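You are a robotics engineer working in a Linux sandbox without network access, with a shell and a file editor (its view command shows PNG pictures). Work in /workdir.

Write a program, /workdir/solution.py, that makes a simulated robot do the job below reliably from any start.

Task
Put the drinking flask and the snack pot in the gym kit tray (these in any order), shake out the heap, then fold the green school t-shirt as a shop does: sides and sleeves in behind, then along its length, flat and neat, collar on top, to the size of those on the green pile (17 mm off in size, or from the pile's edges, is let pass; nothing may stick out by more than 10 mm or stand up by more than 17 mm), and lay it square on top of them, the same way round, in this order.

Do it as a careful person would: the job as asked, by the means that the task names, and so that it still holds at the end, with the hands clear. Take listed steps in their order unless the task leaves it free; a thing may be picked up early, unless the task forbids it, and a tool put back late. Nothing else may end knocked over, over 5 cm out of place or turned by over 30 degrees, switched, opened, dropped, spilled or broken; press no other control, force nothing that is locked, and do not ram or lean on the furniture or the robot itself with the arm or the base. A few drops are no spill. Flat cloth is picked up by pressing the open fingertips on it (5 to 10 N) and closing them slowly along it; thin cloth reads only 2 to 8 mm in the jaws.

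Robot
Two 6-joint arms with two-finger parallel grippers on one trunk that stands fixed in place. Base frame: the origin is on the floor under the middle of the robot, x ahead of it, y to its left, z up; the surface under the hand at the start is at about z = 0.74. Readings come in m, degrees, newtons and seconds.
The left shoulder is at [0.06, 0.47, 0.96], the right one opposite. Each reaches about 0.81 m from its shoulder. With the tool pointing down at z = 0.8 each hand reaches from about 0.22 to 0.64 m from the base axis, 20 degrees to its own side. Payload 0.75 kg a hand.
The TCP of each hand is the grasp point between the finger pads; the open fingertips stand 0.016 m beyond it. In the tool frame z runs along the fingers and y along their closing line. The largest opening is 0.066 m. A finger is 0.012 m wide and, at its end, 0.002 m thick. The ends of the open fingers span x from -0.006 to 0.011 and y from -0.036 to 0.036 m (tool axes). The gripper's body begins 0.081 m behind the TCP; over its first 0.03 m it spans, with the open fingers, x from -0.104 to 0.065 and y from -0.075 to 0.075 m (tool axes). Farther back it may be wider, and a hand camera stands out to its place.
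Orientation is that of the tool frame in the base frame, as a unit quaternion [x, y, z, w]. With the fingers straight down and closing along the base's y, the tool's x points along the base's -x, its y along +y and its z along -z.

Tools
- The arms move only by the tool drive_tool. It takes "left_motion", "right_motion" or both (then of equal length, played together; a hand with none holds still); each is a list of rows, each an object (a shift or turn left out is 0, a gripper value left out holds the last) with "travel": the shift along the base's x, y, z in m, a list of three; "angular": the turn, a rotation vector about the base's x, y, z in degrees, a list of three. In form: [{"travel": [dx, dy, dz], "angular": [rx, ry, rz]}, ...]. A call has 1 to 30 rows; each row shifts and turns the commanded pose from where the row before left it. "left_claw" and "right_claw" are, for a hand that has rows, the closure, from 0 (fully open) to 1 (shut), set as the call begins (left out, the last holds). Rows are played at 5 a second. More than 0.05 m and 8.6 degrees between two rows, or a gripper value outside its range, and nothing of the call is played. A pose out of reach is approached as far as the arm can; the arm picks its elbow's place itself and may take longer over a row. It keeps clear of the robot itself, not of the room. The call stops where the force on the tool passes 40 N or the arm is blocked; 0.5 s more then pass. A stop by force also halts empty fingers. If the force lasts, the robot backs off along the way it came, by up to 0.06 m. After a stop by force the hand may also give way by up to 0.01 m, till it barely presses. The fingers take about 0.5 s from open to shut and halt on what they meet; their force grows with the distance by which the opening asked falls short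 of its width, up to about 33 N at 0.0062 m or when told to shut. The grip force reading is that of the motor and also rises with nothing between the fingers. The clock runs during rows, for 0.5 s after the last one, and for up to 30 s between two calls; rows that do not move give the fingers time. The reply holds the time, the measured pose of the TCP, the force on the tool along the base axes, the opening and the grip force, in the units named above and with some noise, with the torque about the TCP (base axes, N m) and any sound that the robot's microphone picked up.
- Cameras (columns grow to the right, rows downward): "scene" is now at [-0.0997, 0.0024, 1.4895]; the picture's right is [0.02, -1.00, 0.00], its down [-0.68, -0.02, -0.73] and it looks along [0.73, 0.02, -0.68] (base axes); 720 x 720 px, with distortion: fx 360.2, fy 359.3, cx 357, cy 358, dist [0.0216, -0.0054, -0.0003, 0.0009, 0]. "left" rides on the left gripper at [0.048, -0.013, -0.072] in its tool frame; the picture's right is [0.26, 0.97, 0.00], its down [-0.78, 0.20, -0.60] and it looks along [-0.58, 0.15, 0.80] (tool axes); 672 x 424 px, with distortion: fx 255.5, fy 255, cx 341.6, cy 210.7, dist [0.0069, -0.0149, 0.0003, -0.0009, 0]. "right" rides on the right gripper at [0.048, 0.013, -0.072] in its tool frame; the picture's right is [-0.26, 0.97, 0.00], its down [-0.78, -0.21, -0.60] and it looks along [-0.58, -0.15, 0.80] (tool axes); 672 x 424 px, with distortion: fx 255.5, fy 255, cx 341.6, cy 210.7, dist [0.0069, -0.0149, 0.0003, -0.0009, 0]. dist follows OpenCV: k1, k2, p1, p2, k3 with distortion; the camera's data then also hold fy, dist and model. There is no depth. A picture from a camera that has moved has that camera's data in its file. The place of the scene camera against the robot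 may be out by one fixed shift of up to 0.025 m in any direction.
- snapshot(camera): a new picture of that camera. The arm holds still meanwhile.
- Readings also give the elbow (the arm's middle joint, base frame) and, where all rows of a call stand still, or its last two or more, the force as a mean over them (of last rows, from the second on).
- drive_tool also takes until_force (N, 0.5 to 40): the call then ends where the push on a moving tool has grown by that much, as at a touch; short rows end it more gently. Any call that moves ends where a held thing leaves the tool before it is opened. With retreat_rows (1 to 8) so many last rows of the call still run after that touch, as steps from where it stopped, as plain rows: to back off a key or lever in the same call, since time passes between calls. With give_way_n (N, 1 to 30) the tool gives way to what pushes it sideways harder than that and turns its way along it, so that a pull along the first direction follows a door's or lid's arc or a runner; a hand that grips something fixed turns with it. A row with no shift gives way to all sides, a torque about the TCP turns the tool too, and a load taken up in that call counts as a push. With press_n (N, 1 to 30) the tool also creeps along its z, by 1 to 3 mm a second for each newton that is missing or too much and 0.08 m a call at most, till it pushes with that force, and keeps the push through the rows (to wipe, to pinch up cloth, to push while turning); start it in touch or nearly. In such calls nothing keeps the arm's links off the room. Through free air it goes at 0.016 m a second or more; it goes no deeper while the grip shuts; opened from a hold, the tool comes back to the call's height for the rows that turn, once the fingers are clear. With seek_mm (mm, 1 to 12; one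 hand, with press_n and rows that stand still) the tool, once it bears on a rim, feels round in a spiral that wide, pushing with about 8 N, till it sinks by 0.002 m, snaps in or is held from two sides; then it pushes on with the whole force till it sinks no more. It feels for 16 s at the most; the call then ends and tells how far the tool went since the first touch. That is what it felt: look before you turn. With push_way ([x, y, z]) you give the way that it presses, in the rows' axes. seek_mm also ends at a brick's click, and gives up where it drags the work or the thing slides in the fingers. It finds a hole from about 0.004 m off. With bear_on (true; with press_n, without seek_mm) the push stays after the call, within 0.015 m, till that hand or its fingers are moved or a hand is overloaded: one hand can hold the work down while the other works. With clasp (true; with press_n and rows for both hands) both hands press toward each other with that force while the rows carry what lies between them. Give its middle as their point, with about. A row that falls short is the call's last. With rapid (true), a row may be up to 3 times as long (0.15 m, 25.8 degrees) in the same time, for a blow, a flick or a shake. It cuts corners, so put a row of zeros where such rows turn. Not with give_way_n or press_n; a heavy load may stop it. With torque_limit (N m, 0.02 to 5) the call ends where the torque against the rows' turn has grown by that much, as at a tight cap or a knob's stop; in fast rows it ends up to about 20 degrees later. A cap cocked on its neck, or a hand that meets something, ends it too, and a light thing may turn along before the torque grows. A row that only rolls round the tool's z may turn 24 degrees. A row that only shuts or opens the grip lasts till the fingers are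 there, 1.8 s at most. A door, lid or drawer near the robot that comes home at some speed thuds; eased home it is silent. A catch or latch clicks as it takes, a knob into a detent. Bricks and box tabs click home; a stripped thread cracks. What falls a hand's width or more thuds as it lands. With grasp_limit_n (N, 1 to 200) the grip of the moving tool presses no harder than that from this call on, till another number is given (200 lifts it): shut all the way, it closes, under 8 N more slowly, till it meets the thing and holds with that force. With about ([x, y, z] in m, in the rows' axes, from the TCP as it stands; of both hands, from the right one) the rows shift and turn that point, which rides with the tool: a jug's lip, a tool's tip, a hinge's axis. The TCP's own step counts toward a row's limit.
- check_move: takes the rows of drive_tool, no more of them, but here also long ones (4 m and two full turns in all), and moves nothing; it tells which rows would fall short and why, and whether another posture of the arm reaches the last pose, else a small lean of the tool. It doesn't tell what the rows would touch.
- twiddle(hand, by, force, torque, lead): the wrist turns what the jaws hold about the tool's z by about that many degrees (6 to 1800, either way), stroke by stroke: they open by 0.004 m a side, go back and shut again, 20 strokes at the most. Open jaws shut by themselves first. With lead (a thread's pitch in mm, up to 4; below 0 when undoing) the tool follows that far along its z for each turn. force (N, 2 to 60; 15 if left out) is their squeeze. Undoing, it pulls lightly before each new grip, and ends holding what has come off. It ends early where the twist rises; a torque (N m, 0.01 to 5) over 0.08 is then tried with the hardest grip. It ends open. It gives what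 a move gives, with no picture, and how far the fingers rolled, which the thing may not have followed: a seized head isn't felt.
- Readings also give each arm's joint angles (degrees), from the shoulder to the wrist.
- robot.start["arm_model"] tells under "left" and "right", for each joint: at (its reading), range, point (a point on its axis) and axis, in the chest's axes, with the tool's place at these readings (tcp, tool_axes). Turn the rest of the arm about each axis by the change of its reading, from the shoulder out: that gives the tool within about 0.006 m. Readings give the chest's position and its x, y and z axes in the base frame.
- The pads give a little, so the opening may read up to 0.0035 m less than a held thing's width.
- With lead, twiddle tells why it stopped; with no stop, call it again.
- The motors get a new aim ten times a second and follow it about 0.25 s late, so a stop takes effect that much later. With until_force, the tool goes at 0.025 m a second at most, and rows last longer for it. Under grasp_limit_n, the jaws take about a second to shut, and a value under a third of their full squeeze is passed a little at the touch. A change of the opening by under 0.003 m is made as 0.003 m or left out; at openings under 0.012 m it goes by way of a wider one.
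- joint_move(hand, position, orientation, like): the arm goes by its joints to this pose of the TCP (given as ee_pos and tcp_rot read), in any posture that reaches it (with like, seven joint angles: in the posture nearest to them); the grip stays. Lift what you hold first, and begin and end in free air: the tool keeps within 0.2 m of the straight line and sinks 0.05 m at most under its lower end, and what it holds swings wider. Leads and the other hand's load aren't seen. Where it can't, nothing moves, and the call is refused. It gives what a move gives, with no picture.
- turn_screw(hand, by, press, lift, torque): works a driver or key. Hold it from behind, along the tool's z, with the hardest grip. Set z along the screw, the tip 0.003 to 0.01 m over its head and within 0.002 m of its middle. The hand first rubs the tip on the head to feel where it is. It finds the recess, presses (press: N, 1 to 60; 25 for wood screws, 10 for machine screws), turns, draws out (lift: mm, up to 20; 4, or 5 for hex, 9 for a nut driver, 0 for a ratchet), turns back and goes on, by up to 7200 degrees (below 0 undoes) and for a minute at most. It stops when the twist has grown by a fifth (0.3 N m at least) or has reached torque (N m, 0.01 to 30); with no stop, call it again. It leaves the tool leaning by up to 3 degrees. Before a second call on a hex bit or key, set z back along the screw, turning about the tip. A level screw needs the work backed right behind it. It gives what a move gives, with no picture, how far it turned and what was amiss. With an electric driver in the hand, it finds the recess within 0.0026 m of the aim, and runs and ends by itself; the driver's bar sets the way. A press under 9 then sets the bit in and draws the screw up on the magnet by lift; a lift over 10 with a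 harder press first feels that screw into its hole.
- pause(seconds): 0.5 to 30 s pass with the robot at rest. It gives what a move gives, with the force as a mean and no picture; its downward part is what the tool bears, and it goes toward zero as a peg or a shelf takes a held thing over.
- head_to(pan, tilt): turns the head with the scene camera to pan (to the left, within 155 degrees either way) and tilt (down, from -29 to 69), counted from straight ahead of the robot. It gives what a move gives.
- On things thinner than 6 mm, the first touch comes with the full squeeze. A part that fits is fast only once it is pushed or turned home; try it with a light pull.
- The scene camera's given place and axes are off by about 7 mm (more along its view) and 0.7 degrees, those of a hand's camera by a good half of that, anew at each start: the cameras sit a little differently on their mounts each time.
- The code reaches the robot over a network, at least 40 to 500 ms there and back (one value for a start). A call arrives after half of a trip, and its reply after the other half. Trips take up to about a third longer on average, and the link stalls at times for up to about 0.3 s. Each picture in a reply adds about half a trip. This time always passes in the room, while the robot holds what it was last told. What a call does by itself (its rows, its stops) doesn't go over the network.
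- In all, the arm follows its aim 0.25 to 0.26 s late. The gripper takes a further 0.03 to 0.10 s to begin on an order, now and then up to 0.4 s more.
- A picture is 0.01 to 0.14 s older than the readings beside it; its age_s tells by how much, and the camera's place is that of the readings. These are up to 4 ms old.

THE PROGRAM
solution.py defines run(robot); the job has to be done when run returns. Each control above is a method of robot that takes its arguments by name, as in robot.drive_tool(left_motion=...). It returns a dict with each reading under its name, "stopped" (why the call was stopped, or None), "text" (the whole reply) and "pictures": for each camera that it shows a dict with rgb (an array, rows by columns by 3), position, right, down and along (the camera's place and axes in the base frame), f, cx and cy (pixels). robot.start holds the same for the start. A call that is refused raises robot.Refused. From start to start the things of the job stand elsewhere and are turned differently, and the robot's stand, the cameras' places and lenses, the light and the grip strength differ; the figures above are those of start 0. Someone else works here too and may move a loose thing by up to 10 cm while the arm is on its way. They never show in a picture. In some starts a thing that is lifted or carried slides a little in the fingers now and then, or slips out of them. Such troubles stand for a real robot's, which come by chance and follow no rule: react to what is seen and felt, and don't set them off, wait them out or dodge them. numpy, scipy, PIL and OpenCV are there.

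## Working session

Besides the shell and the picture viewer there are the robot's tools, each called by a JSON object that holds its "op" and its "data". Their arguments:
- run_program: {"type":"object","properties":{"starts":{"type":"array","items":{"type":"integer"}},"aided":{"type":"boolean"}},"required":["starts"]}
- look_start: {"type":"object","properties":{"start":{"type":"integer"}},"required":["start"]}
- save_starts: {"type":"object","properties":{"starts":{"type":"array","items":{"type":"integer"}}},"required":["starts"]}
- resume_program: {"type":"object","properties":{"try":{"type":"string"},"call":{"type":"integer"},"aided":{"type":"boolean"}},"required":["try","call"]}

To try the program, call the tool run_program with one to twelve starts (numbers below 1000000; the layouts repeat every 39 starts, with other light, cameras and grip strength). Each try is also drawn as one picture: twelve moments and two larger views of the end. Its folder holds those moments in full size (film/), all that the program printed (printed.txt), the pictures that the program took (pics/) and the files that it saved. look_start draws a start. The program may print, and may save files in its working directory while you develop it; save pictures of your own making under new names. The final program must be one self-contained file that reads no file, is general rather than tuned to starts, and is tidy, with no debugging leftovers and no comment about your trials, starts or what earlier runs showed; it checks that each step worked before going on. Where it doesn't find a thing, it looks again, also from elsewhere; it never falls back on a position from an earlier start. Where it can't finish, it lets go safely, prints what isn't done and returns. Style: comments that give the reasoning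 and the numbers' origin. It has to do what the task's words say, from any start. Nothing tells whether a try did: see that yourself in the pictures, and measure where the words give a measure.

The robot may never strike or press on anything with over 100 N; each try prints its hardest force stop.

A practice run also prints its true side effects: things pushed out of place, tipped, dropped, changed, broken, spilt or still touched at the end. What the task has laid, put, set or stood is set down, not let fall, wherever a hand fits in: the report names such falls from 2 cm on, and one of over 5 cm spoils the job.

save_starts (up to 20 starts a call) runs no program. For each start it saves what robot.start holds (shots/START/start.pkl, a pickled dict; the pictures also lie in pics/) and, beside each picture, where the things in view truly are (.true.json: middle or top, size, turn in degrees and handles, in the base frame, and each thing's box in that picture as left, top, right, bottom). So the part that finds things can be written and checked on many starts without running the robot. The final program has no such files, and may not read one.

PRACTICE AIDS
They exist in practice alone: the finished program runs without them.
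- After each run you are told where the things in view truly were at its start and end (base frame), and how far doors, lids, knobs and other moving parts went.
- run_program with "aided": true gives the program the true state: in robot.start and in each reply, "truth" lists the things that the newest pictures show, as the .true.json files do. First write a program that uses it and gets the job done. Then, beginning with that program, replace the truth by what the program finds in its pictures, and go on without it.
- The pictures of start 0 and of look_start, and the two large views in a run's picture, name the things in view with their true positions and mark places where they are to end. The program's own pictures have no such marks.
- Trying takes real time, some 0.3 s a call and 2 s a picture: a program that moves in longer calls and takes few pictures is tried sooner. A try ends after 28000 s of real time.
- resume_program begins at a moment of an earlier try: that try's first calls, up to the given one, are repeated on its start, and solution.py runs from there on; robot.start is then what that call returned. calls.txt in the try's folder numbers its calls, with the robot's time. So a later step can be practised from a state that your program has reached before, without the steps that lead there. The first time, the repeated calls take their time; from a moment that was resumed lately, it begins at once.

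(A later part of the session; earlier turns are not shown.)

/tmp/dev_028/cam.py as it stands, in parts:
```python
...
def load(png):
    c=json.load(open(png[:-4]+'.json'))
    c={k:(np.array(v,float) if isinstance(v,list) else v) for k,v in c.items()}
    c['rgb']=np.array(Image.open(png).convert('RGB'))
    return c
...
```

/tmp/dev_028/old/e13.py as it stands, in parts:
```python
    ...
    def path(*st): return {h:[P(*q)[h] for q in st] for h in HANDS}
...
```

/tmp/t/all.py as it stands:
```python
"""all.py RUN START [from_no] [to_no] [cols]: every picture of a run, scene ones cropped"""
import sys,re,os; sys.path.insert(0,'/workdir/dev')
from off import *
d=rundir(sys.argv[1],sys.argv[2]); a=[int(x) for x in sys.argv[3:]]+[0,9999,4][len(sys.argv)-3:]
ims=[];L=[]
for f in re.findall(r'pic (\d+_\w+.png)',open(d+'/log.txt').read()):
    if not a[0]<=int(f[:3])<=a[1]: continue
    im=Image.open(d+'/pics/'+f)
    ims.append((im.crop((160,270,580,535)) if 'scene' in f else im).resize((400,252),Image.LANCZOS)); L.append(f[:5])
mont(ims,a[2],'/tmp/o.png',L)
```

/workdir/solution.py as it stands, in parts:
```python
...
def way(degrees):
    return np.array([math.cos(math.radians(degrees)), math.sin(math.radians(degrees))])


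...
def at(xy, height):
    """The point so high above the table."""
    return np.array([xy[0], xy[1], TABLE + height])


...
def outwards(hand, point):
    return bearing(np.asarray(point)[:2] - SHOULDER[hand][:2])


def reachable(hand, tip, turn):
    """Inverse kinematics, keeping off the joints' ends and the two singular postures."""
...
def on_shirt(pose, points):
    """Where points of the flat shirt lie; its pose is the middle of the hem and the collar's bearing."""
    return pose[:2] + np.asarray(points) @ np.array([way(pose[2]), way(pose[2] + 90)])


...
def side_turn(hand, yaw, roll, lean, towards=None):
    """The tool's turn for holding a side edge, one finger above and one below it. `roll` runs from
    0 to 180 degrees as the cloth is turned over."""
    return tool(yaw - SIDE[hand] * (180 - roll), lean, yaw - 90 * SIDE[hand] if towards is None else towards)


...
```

```bash
cd /workdir; cut -c1-200 runs/029_start46/log.txt | sed 's/  */ /g'; python3 /tmp/t/all.py 029 46 0 999 4
```

```text
resume at 176.6 ['arm_model', 'chest axes', 'chest position', 'clock']
 pic 128_scene.png [[0.627, 0.03, 0.758], [0.615, -0.049, 0.756], [0.299, 0.048, 0.753], [0.299, -0.043, 0.758]] [0.21, 0.007, 0.742] open 0.54 top 0.764
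STRIP [6.22000e-01 1.00000e-03 1.78853e+02] 0.407 [0.184 0.192 0.194 0.188 0.188 0.188 0.186]
[ 787|179.2] pinch L [0.607 0.074 0.767] e=[ 0 2 -3] l=30 F=[ 2 -2 3] w=40.1 R [ 0.602 -0.072 0.772] e=[-3 -1 2] l=28 F=[-1 -1 3] w=40.1
[ 792|180.4] pinch L [0.607 0.074 0.748] e=[-1 4 -4] l=30 F=[-15 9 8] w=40.1 R [ 0.601 -0.072 0.751] e=[-6 -1 5] l=28 F=[-13 -8 8] w=40.1
[ 801|181.9] press L [0.609 0.072 0.748] e=[ 2 1 -4] l=31 F=[-14 8 10] w=40.1 R [ 0.604 -0.07 0.751] e=[-3 1 5] l=29 F=[-1 0 9] w=40.1
[ 814|183.7] grip L [0.607 0.068 0.747] e=[-1 -3 5] l=31 F=[-4 2 8] w=4.1 R [ 0.604 -0.067 0.751] e=[-3 3 6] l=29 F=[-6 -3 7] w=4.4
[ 844|188.2] fold_length L [0.331 0.078 0.783] e=[-1 3 -4] l=35 F=[ 7 -6 -5] w=3.7 R [ 0.324 -0.064 0.782] e=[-6 -2 -6] l=35 F=[ 6 6 -5] w=3.7
 pic 135_scene.png [[0.299, 0.036, 0.782], [0.295, -0.055, 0.798], [0.346, 0.055, 0.751], [0.344, -0.037, 0.756]] [0.257, 0.014, 0.742] open 0.28 top 0.801
EXCESS 0.0145 [ 0.202 0.009 -1.147] 0.129
[ 859|189.8] fold_length L [0.306 0.077 0.766] e=[3 2 4] l=33 F=[ 2 -1 4] w=3.7 R [ 0.299 -0.06 0.768] e=[-1 0 6] l=34 F=[2 0 4] w=3.7
 pic 137_scene.png [[0.268, 0.042, 0.757], [0.267, -0.054, 0.78], [0.334, 0.053, 0.751], [0.329, -0.039, 0.754]] [0.245, 0.014, 0.742] open 0.28 top 0.79
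 pic 138_left.png
 pic 139_right.png
[ 874|191.3] grip L [0.306 0.076 0.764] e=[2 2 3] l=33 F=[-1 1 4] w=16.0 R [ 0.299 -0.061 0.765] e=[-2 0 4] l=34 F=[ 1 -1 2] w=15.6
[ 885|193.4] wipe_off L [0.337 0.193 0.863] e=[-3 3 -7] l=13 F=[ 1 -1 -7] w=16.0 R [ 0.333 -0.194 0.861] e=[-7 -4 -9] l=14 F=[ 2 0 -7] w=15.6
 pic 142_scene.png [[0.266, 0.051, 0.747], [0.254, -0.057, 0.754], [0.334, 0.054, 0.751], [0.33, -0.039, 0.755]] [0.245, 0.014, 0.742] open 0.28 top 0.789
PACKET [ 0.228 0.016 -1.82 ] 0.23 [0.197 0.197 0.197 0.196 0.19 0.188 0.189]
[ 890|196.0] pinch L [0.302 0.099 0.783] e=[2 2 5] l=9 F=[ 1 -1 5] w=54.7 R [ 0.294 -0.072 0.78 ] e=[-1 -1 2] l=9 F=[2 1 4] w=54.7
[ 896|197.2] pinch L [0.301 0.098 0.756] e=[2 3 6] l=9 F=[ 2 -2 4] w=54.7 R [ 0.294 -0.072 0.756] e=[-2 -2 2] l=9 F=[1 2 4] w=54.7
[ 908|198.8] press L [0.301 0.098 0.744] e=[ 3 3 -6] l=9 F=[ 0 0 12] w=55.1 R [ 0.294 -0.072 0.744] e=[ -2 -2 -10] l=9 F=[-2 -4 12] w=55.1
[ 920|200.1] pinch L [0.301 0.093 0.742] e=[3 5 4] l=9 F=[-4 9 10] w=34.0 R [ 0.295 -0.065 0.743] e=[ 0 -2 5] l=10 F=[-4 -9 10] w=34.0
[ 931|201.3] pinch L [0.302 0.084 0.744] e=[4 3 5] l=9 F=[-4 8 10] w=15.6 R [ 0.296 -0.057 0.745] e=[ 0 -1 7] l=10 F=[-5 -7 11] w=16.0
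[ 951|203.1] grip L [0.302 0.082 0.744] e=[4 1 6] l=9 F=[-3 5 12] w=8.2 R [ 0.295 -0.056 0.745] e=[-1 0 7] l=10 F=[-2 -5 11] w=6.5
 pic 149_left.png
 pic 150_right.png
 pic 151_scene.png [[0.266, 0.055, 0.747], [0.256, -0.053, 0.755], [0.332, 0.05, 0.75], [0.328, -0.04, 0.754]] [0.247, 0.012, 0.742] open 0.26 top 0.785
[ 989|206.8] lay_on_pile L [0.368 0.08 0.977] e=[ -2 0 -15] l=49 F=[ 0 -2 -6] w=6.8 R [ 0.359 -0.058 0.976] e=[ -7 0 -17] l=50 F=[ 2 2 -6] w=5.4
 pic 153_scene.png [[0.364, 0.042, 0.99], [0.369, -0.037, 1.0], [0.378, 0.049, 0.929], [0.382, -0.021, 0.92]] [0.296, 0.022, 0.973] open 0.11 top 1.011
 locate pile [ 0.37 -0.285 -0.046] q=0.62 err [-8. 11.]
EASE 0.2 [58] pile [ 0.37 -0.285 -0.049] half 0.069
[1020|210.1] lay_on_pile L [ 0.262 -0.213 0.982] e=[ -3 3 -11] l=54 F=[-5 16 -3] w=6.8 R [ 0.263 -0.352 0.995] e=[-3 1 2] l=56 F=[ 7 0 -3] w=5.4
 pic 155_scene.png [[0.254, -0.254, 1.006], [0.274, -0.332, 1.021], [0.273, -0.246, 0.937], [0.282, -0.315, 0.931]] [0.192, -0.282, 0.977] open 0.11 top 1.028
[1054|212.8] lay_on_pile L [ 0.371 -0.211 0.877] e=[ -1 3 -11] l=58 F=[-8 17 2] w=6.8 R [ 0.367 -0.349 0.891] e=[-6 3 3] l=59 F=[-6 0 2] w=5.4
 pic 157_scene.png [[0.383, -0.242, 0.903], [0.396, -0.339, 0.899], [0.347, -0.246, 0.829], [0.346, -0.317, 0.822]] [0.324, -0.28, 0.91] open 0.19 top 0.944
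[1082|214.7] lay_on_pile L [ 0.411 -0.211 0.814] e=[-2 3 -9] l=58 F=[-10 19 5] w=6.5 R [ 0.407 -0.352 0.826] e=[-7 0 3] l=59 F=[-6 2 5] w=5.4
 pic 159_scene.png [[0.435, -0.233, 0.831], [0.435, -0.348, 0.819], [0.359, -0.247, 0.799], [0.357, -0.319, 0.793]] [0.418, -0.277, 0.829] open 0.24 top 0.853
 pic 160_left.png
 pic 161_right.png
[1106|216.1] grip L [ 0.413 -0.211 0.815] e=[ 0 3 -7] l=58 F=[-2 5 4] w=27.5
[1134|218.0] lay_on_pile L [ 0.388 -0.164 0.867] e=[ -1 4 -26] l=54 F=[ 11 -17 -5] w=27.5
 pic 164_scene.png [[0.438, -0.225, 0.797], [0.436, -0.351, 0.818], [0.358, -0.245, 0.799], [0.357, -0.319, 0.793]] [0.426, -0.274, 0.806] open 0.24 top 0.85
[1149|218.9] lay_on_pile R [ 0.409 -0.353 0.822] e=[-5 1 3] l=59 F=[2 0 3] w=5.4
[1161|220.1] grip R [ 0.409 -0.353 0.821] e=[-5 1 3] l=59 F=[-2 0 3] w=28.6
[1173|221.9] lay_on_pile R [ 0.407 -0.402 0.88 ] e=[-6 3 -8] l=59 F=[ 0 0 -8] w=28.6
 pic 168_scene.png [[0.438, -0.225, 0.796], [0.441, -0.353, 0.796], [0.358, -0.245, 0.799], [0.357, -0.319, 0.793]] [0.425, -0.273, 0.801] open 0.26 top 0.837
[1177|224.6] lay_on_pile L [ 0.38 -0.018 0.844] e=[ 0 2 -16] l=34 F=[ 9 -11 -5] w=65.6 R [ 0.327 -0.552 0.96 ] e=[-3 -2 0] l=1 F=[ 9 -4 1] w=66.0
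 pic 170_scene.png [[0.438, -0.225, 0.796], [0.441, -0.353, 0.796], [0.358, -0.245, 0.799], [0.357, -0.319, 0.793]] [0.425, -0.273, 0.801] open 0.26 top 0.837
 pic 171_left.png
END shirt [0.344, -0.287, 0.803] [[0.253, -0.201, 0.797], [0.264, -0.387, 0.814], [0.428, -0.38, 0.799], [0.439, -0.201, 0.812]] 0.837
END pile [([0.378, -0.296, 0.777], -90.0), ([0.388, -0.293, 0.756], -93.0)]
[1182|226.9] nudge R [ 0.37 -0.294 0.836] e=[-4 -1 6] l=1 F=[0 1 5] w=66.0
[1187|228.1] nudge R [ 0.374 -0.293 0.804] e=[-4 0 4] l=1 F=[1 1 4] w=66.0
[1200|229.7] press R [ 0.375 -0.293 0.799] e=[-3 0 -1] l=1 F=[1 1 5] w=66.0
[1217|231.1] nudge R [ 0.38 -0.303 0.796] e=[-6 4 0] l=1 F=[-2 2 7] w=66.0
[1229|233.2] nudge R [ 0.325 -0.549 0.951] e=[-5 1 -9] l=1 F=[ 2 0 -6] w=66.0
 pic 177_scene.png [[0.44, -0.229, 0.797], [0.446, -0.351, 0.793], [0.36, -0.248, 0.798], [0.359, -0.32, 0.794]] [0.43, -0.276, 0.8] open 0.26 top 0.83
NUDGE shirt [0.347, -0.29, 0.802] [[0.254, -0.201, 0.8], [0.268, -0.388, 0.805], [0.46, -0.353, 0.812], [0.422, -0.19, 0.799]] 0.83
NUDGE pile [([0.378, -0.296, 0.777], -90.0), ([0.388, -0.293, 0.756], -93.0)]
 pic 178_left.png
```

View /tmp/o.png

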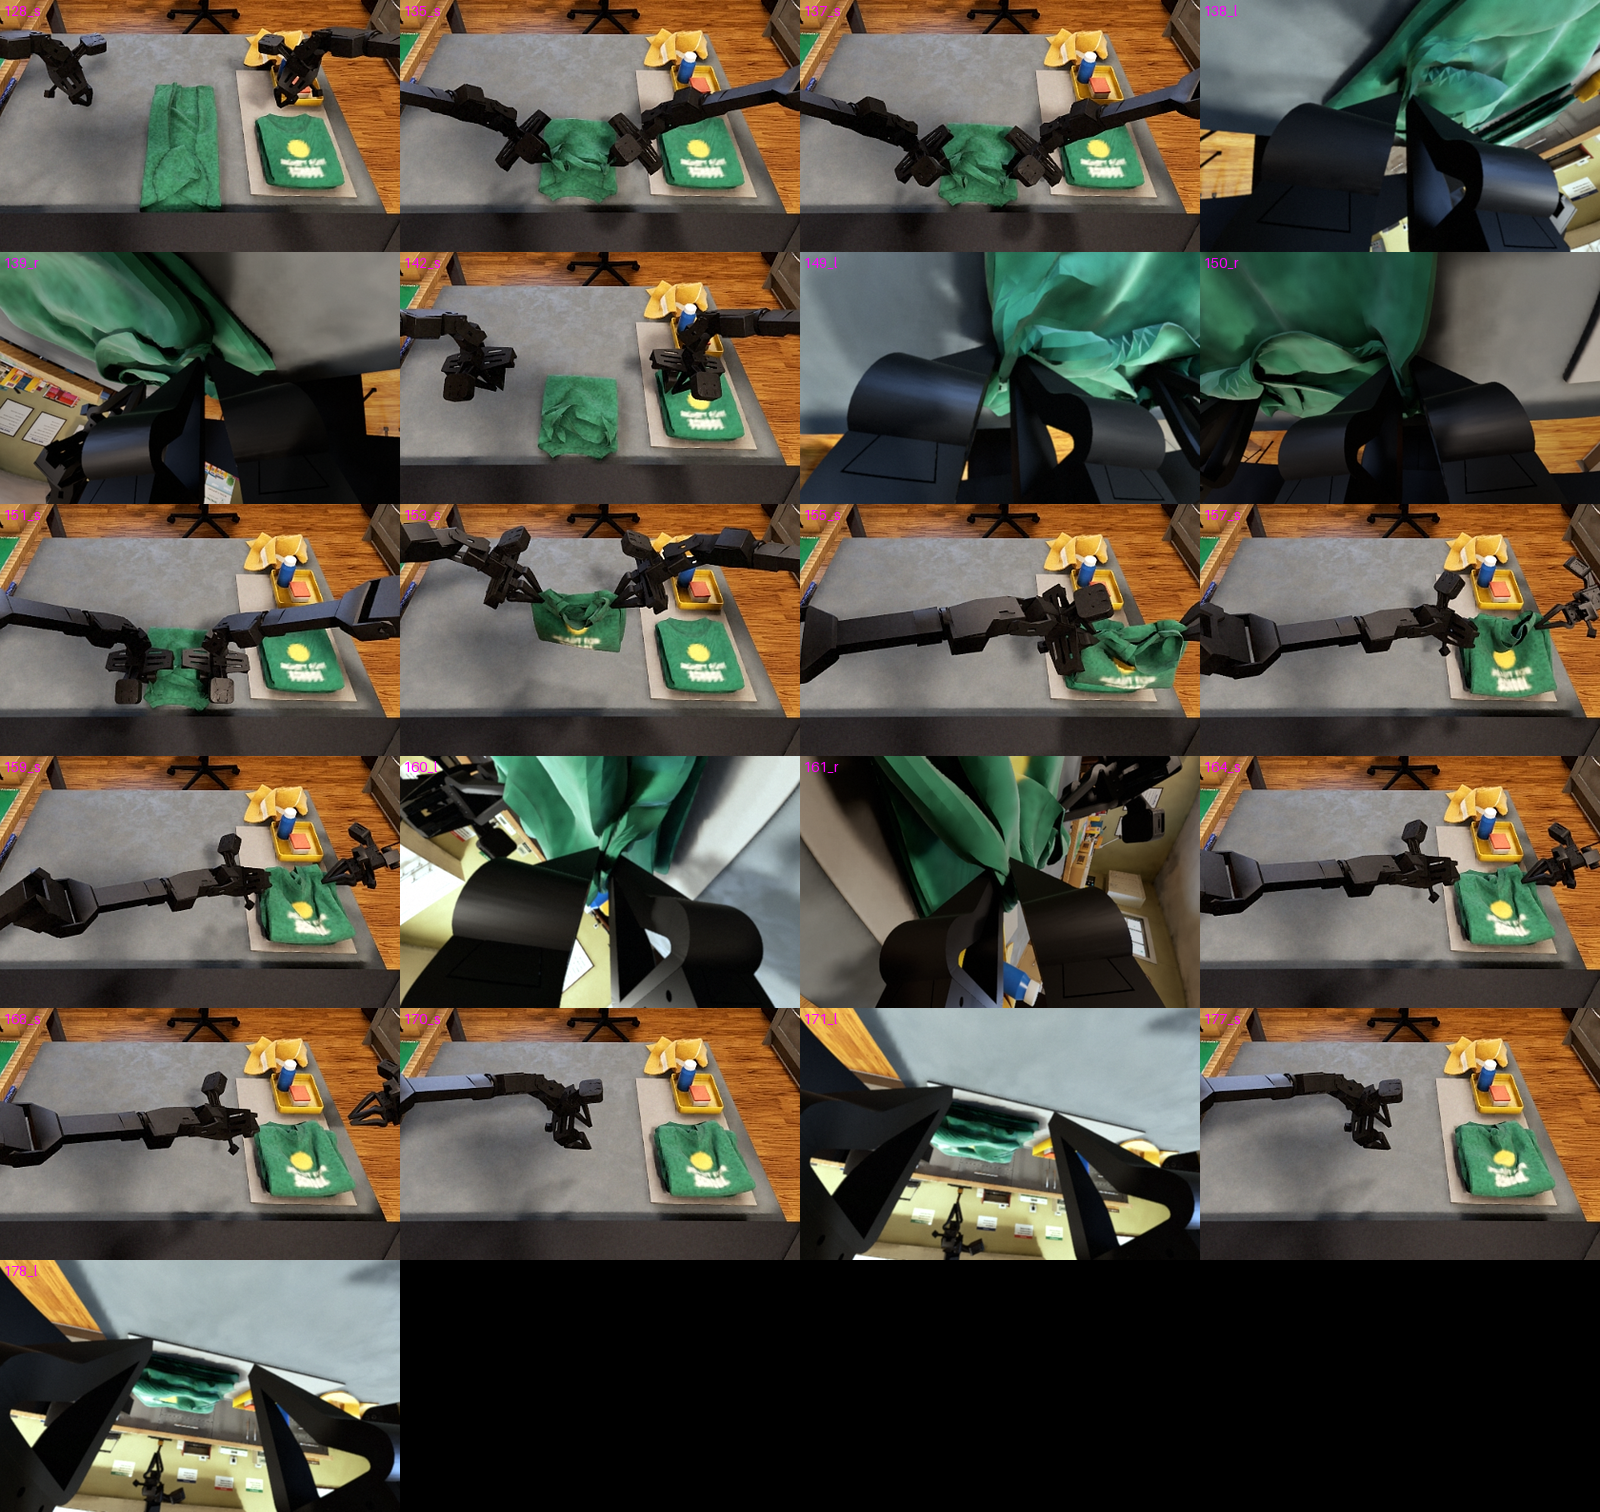

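```bash
cd /workdir; python3 - <<'E'
from PIL import Image
d='runs/029_start46/pics/'
im=Image.new('RGB',(1800,1140))
for k,n in enumerate(('135','137','142')):
    im.paste(Image.open(d+n+'_scene.png').crop((285,375,405,495)).resize((600,600),Image.LANCZOS),(600*k,0))
im.paste(Image.open(d+'138_left.png').resize((856,540),Image.LANCZOS),(0,600))
im.paste(Image.open(d+'139_right.png').resize((856,540),Image.LANCZOS),(900,600))
im.save('/tmp/o.png')
E
```

```text
(no output)
```

View /tmp/o.png

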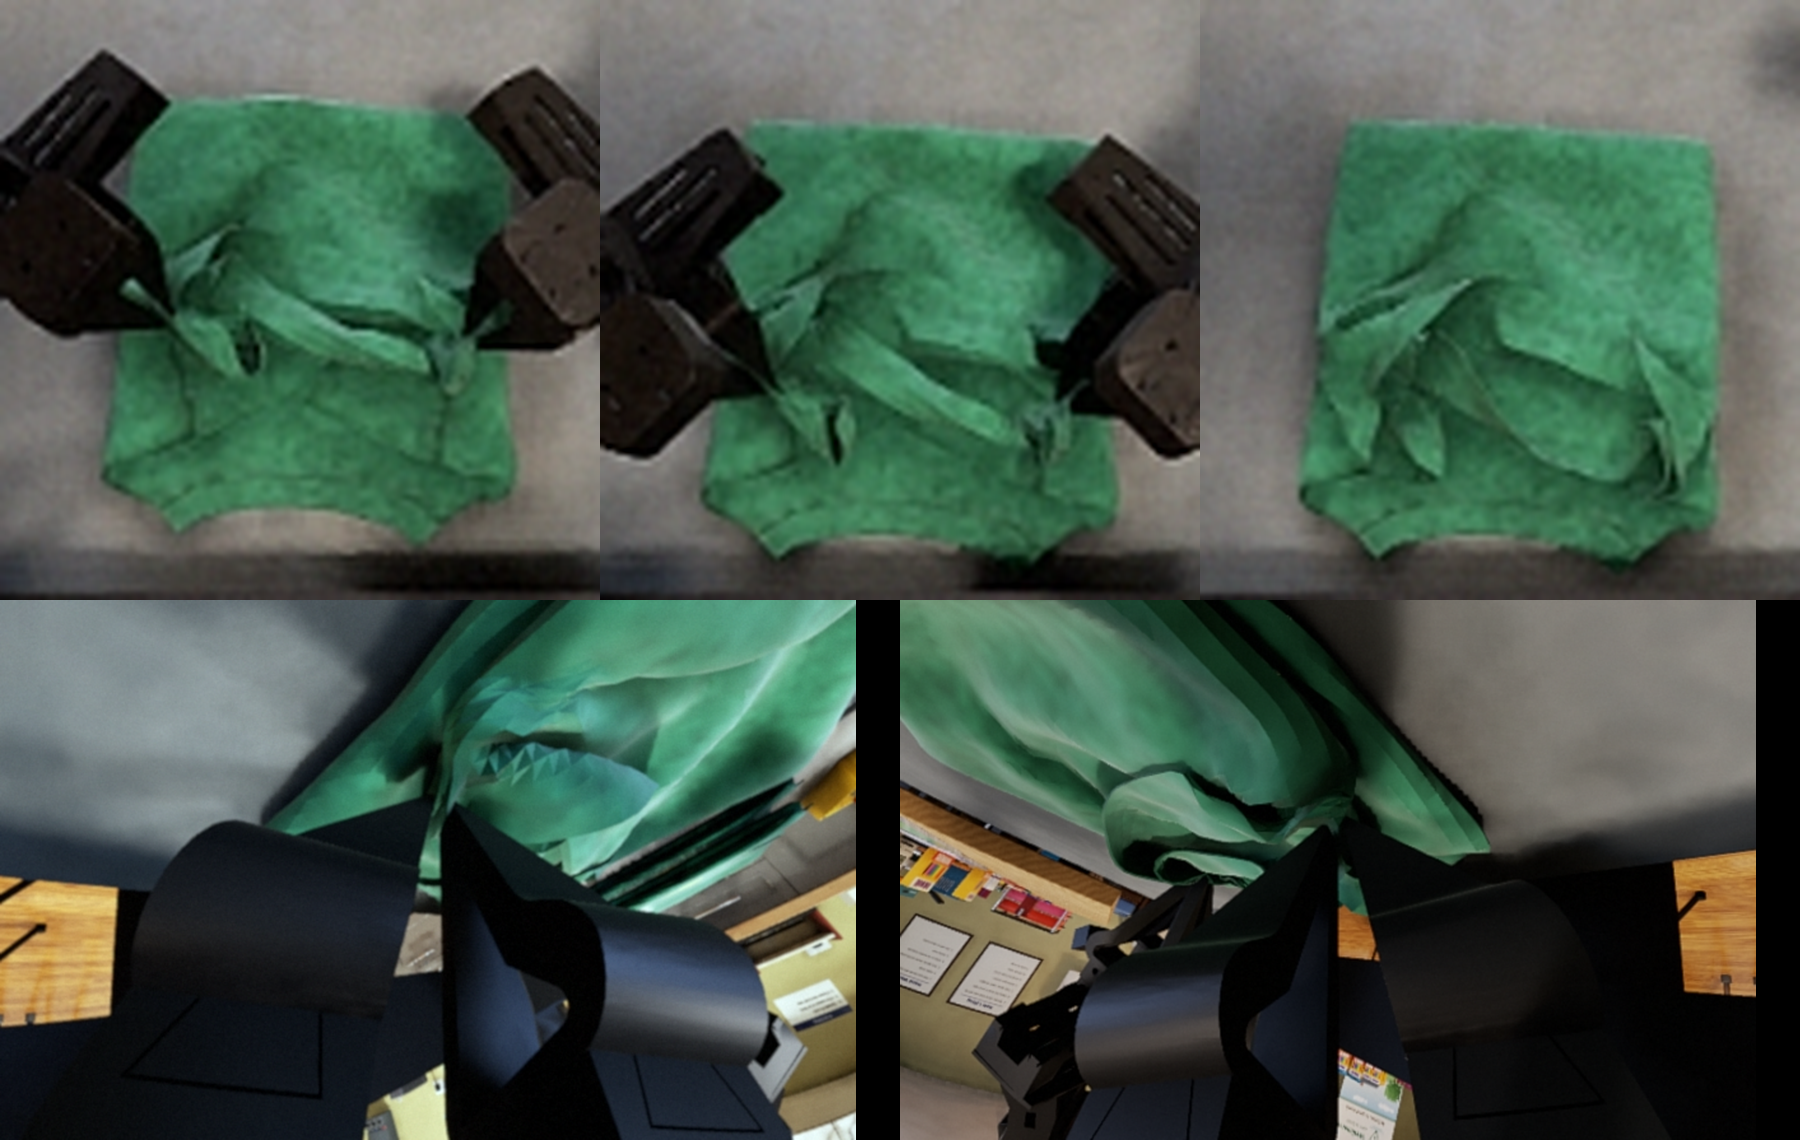

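```bash
cd /workdir; cat > /tmp/t/reach.py <<'E'
import sys,json,glob; sys.path.insert(0,'/workdir/dev'); sys.path.insert(0,'/workdir')
from solution import *
out=[]
for s in range(39):
    T=json.load(open(glob.glob(f'/workdir/shots/{s}/pics/*scene.true.json')[0]))
    T=T if isinstance(T,list) else T.get('things',T)
    P=max([t for t in T if t['name']=='folded green t-shirt'],key=lambda t:t['centre'][2])
    pile=np.r_[P['centre'][:2],P['yaw']+90]; r=[]
    for held,dy in ((0.07,0),(0.07,0.008),(0.055,0.008)):
        crease=np.r_[on_shirt(pile,(-0.111,dy)),pile[2]]; hanging=0.222-held
        for a in range(8,90,2):
            ah,ri=way(a)*(hanging-0.01); xy=on_shirt(crease,(0.01+ah,0.084))
            if any(reachable('left',at(xy,0.058+ri),side_turn('left',pile[2],180-a,l,outwards('left',xy))) for l in range(50,85)): break
        r.append(a)
    out.append((r,s,np.round(pile,3)))
for o in sorted(out,key=lambda o:o[0]): print(*o)
E
python3 /tmp/t/reach.py; python3 - <<'E'
import pickle
S=pickle.load(open('/workdir/shots/0/start.pkl','rb'))
for j in S['arm_model']['left']['joints'] if 'joints' in S['arm_model']['left'] else S['arm_model']['left'].items(): print(j)
E
```

```text
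('at', [55.35, 32.59, 0.0, 51.74, 0.01, 96.71, 54.99])
('range', [[-175.0, 175.0], [-104.0, 70.0], [0.0, 0.0], [2.0, 178.0], [-175.0, 175.0], [-105.0, 126.0], [-175.0, 175.0]])
('point', [[0.06, 0.47, -0.048], [0.06, 0.47, 0.0], [0.06, 0.47, 0.0], [0.1804, 0.2958, 0.2207], [0.2935, 0.1321, 0.2405], [0.3501, 0.0502, 0.2504], [0.349, 0.0517, 0.1456]])
('axis', [[0.0, 0.0, -1.0], [0.8227, 0.5685, 0.0], [0.0, 0.0, 0.0], [0.8227, 0.5685, 0.0], [-0.5657, 0.8187, -0.0989], [0.8227, 0.5685, -0.0002], [0.0104, -0.0148, 0.9998]])
('slides', [False, False, False, False, False, False, False])
('tcp', [0.3481, 0.0532, 0.0507])
('tool_axes', [[-0.9999, 0.0055, 0.0097], [0.0056, 0.9999, 0.0147], [-0.0096, 0.0148, -0.9998]])Traceback (most recent call last):
  File "/tmp/t/reach.py", line 7, in <module>
    P=max([t for t in T if t['name']=='folded green t-shirt'],key=lambda t:t['centre'][2])
ValueError: max() iterable argument is empty
```

```bash
cd /workdir; cat shots/1/pics/*scene.true.json | head -c 1500; sed -i "s/P=max(\[t for t in T if t\['name'\]=='folded green t-shirt'\],key=lambda t:t\['centre'\]\[2\])/Q=[t for t in T if t['name']=='folded green t-shirt']\n    if not Q: print(s,'none'); continue\n    P=max(Q,key=lambda t:t['centre'][2])/" /tmp/t/reach.py; python3 /tmp/t/reach.py | head -50
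```

```text
{"time_s": 0.0, "things": [{"name": "drinking flask", "centre": [0.671, -0.233, 0.797], "size": [0.044, 0.044, 0.103], "yaw": -92.0, "tilt": 0, "foot_top_z": [0.746, 0.849], "box": [405, 320, 420, 349]}, {"name": "gym tray", "top": [0.625, -0.359, 0.75], "size": [0.124, 0.144], "yaw": -92.0}, {"name": "snack pot", "centre": [0.583, -0.231, 0.762], "size": [0.05, 0.064, 0.033], "yaw": -92.0, "tilt": 0, "foot_top_z": [0.746, 0.779], "box": [407, 350, 426, 370]}, {"name": "green school t-shirt", "centre": [0.46, 0.163, 0.774], "corners": [[0.356, 0.172, 0.747], [0.466, 0.044, 0.751], [0.566, 0.135, 0.742], [0.461, 0.257, 0.747]], "top_z": 0.857, "own_corners": [[0.467, 0.207, 0.741], [0.487, 0.157, 0.742], [0.469, 0.048, 0.741], [0.402, 0.203, 0.741]], "lies_open": 0.18, "neck": [0.459, 0.133, 0.796], "box": [261, 368, 333, 430]}, {"name": "folded green t-shirt", "centre": [0.389, -0.305, 0.777], "size": [0.189, 0.229, 0.021], "yaw": -90.0, "tilt": 0, "foot_top_z": [0.767, 0.788], "box": [417, 376, 499, 442]}, {"name": "folded green t-shirt", "centre": [0.399, -0.302, 0.756], "size": [0.189, 0.229, 0.021], "yaw": -93.0, "tilt": 0, "foot_top_z": [0.744, 0.768], "box": [416, 383, 492, 444]}, {"name": "pile board", "centre": [0.489, -0.303, 0.743], "size": [0.25, 0.44, 0.006], "yaw": -92.0, "tilt": 0, "foot_top_z": [0.74, 0.746], "box": [396, 338, 510, 453]}, {"name": "gym kit tray", "centre": [0.625, -0.359, 0.761], "size": [0.13, 0.15, 0.03], "yaw": -92.0, "tilt": 0, "foot_top_z"11 none
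[8, 8, 8] 7 [ 0.378 -0.295  0.   ]
[8, 8, 8] 12 [ 0.375 -0.3    3.   ]
[8, 8, 8] 15 [ 0.37  -0.297  2.   ]
[8, 8, 8] 30 [ 0.372 -0.298 -1.   ]
[8, 8, 8] 36 [ 0.369 -0.301  3.   ]
[12, 8, 10] 5 [ 0.37  -0.305  1.   ]
[12, 8, 10] 34 [ 0.369 -0.308  3.   ]
[14, 8, 10] 26 [ 0.382 -0.304  4.   ]
[14, 8, 14] 33 [ 0.382 -0.3    1.   ]
[14, 8, 16] 22 [ 0.367 -0.299 -5.   ]
[16, 8, 8] 19 [ 0.375 -0.309  5.   ]
[18, 8, 10] 4 [ 0.373 -0.312  6.   ]
[18, 8, 16] 35 [ 0.377 -0.312  6.   ]
[20, 8, 14] 8 [ 0.379 -0.311  5.   ]
[20, 8, 16] 14 [ 0.373 -0.311  3.   ]
[22, 10, 18] 13 [ 0.372 -0.314  4.   ]
[22, 12, 20] 27 [ 0.39  -0.301  1.   ]
[22, 12, 20] 31 [ 0.374 -0.314  4.   ]
[24, 12, 18] 29 [ 0.376 -0.313  3.   ]
[26, 14, 20] 9 [ 0.372 -0.317  4.   ]
[28, 16, 24] 38 [ 0.375 -0.316  3.   ]
[28, 16, 26] 1 [ 0.389 -0.305  0.   ]
[28, 16, 26] 18 [ 0.385 -0.307  0.   ]
[28, 20, 26] 25 [ 0.381 -0.314  2.   ]
[30, 18, 26] 32 [ 0.373 -0.312 -2.   ]
[30, 22, 28] 20 [ 0.376 -0.316  1.   ]
[30, 24, 30] 23 [ 0.387 -0.307 -2.   ]
[34, 24, 30] 0 [ 0.385 -0.311 -2.   ]
[34, 24, 30] 28 [ 0.382 -0.311 -3.   ]
[36, 26, 30] 16 [ 0.385 -0.314  0.   ]
[36, 28, 32] 2 [ 0.368 -0.325  1.   ]
[36, 28, 32] 3 [ 0.37  -0.325  2.   ]
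[38, 28, 34] 24 [ 0.379 -0.323  3.   ]
[40, 26, 34] 21 [ 0.378 -0.325  4.   ]
[40, 32, 38] 10 [ 0.381 -0.325  3.   ]
[42, 34, 40] 6 [ 0.392 -0.32   1.   ]
[46, 34, 40] 37 [ 0.371 -0.332  2.   ]
[48, 38, 44] 17 [ 0.383 -0.329  3.   ]
```

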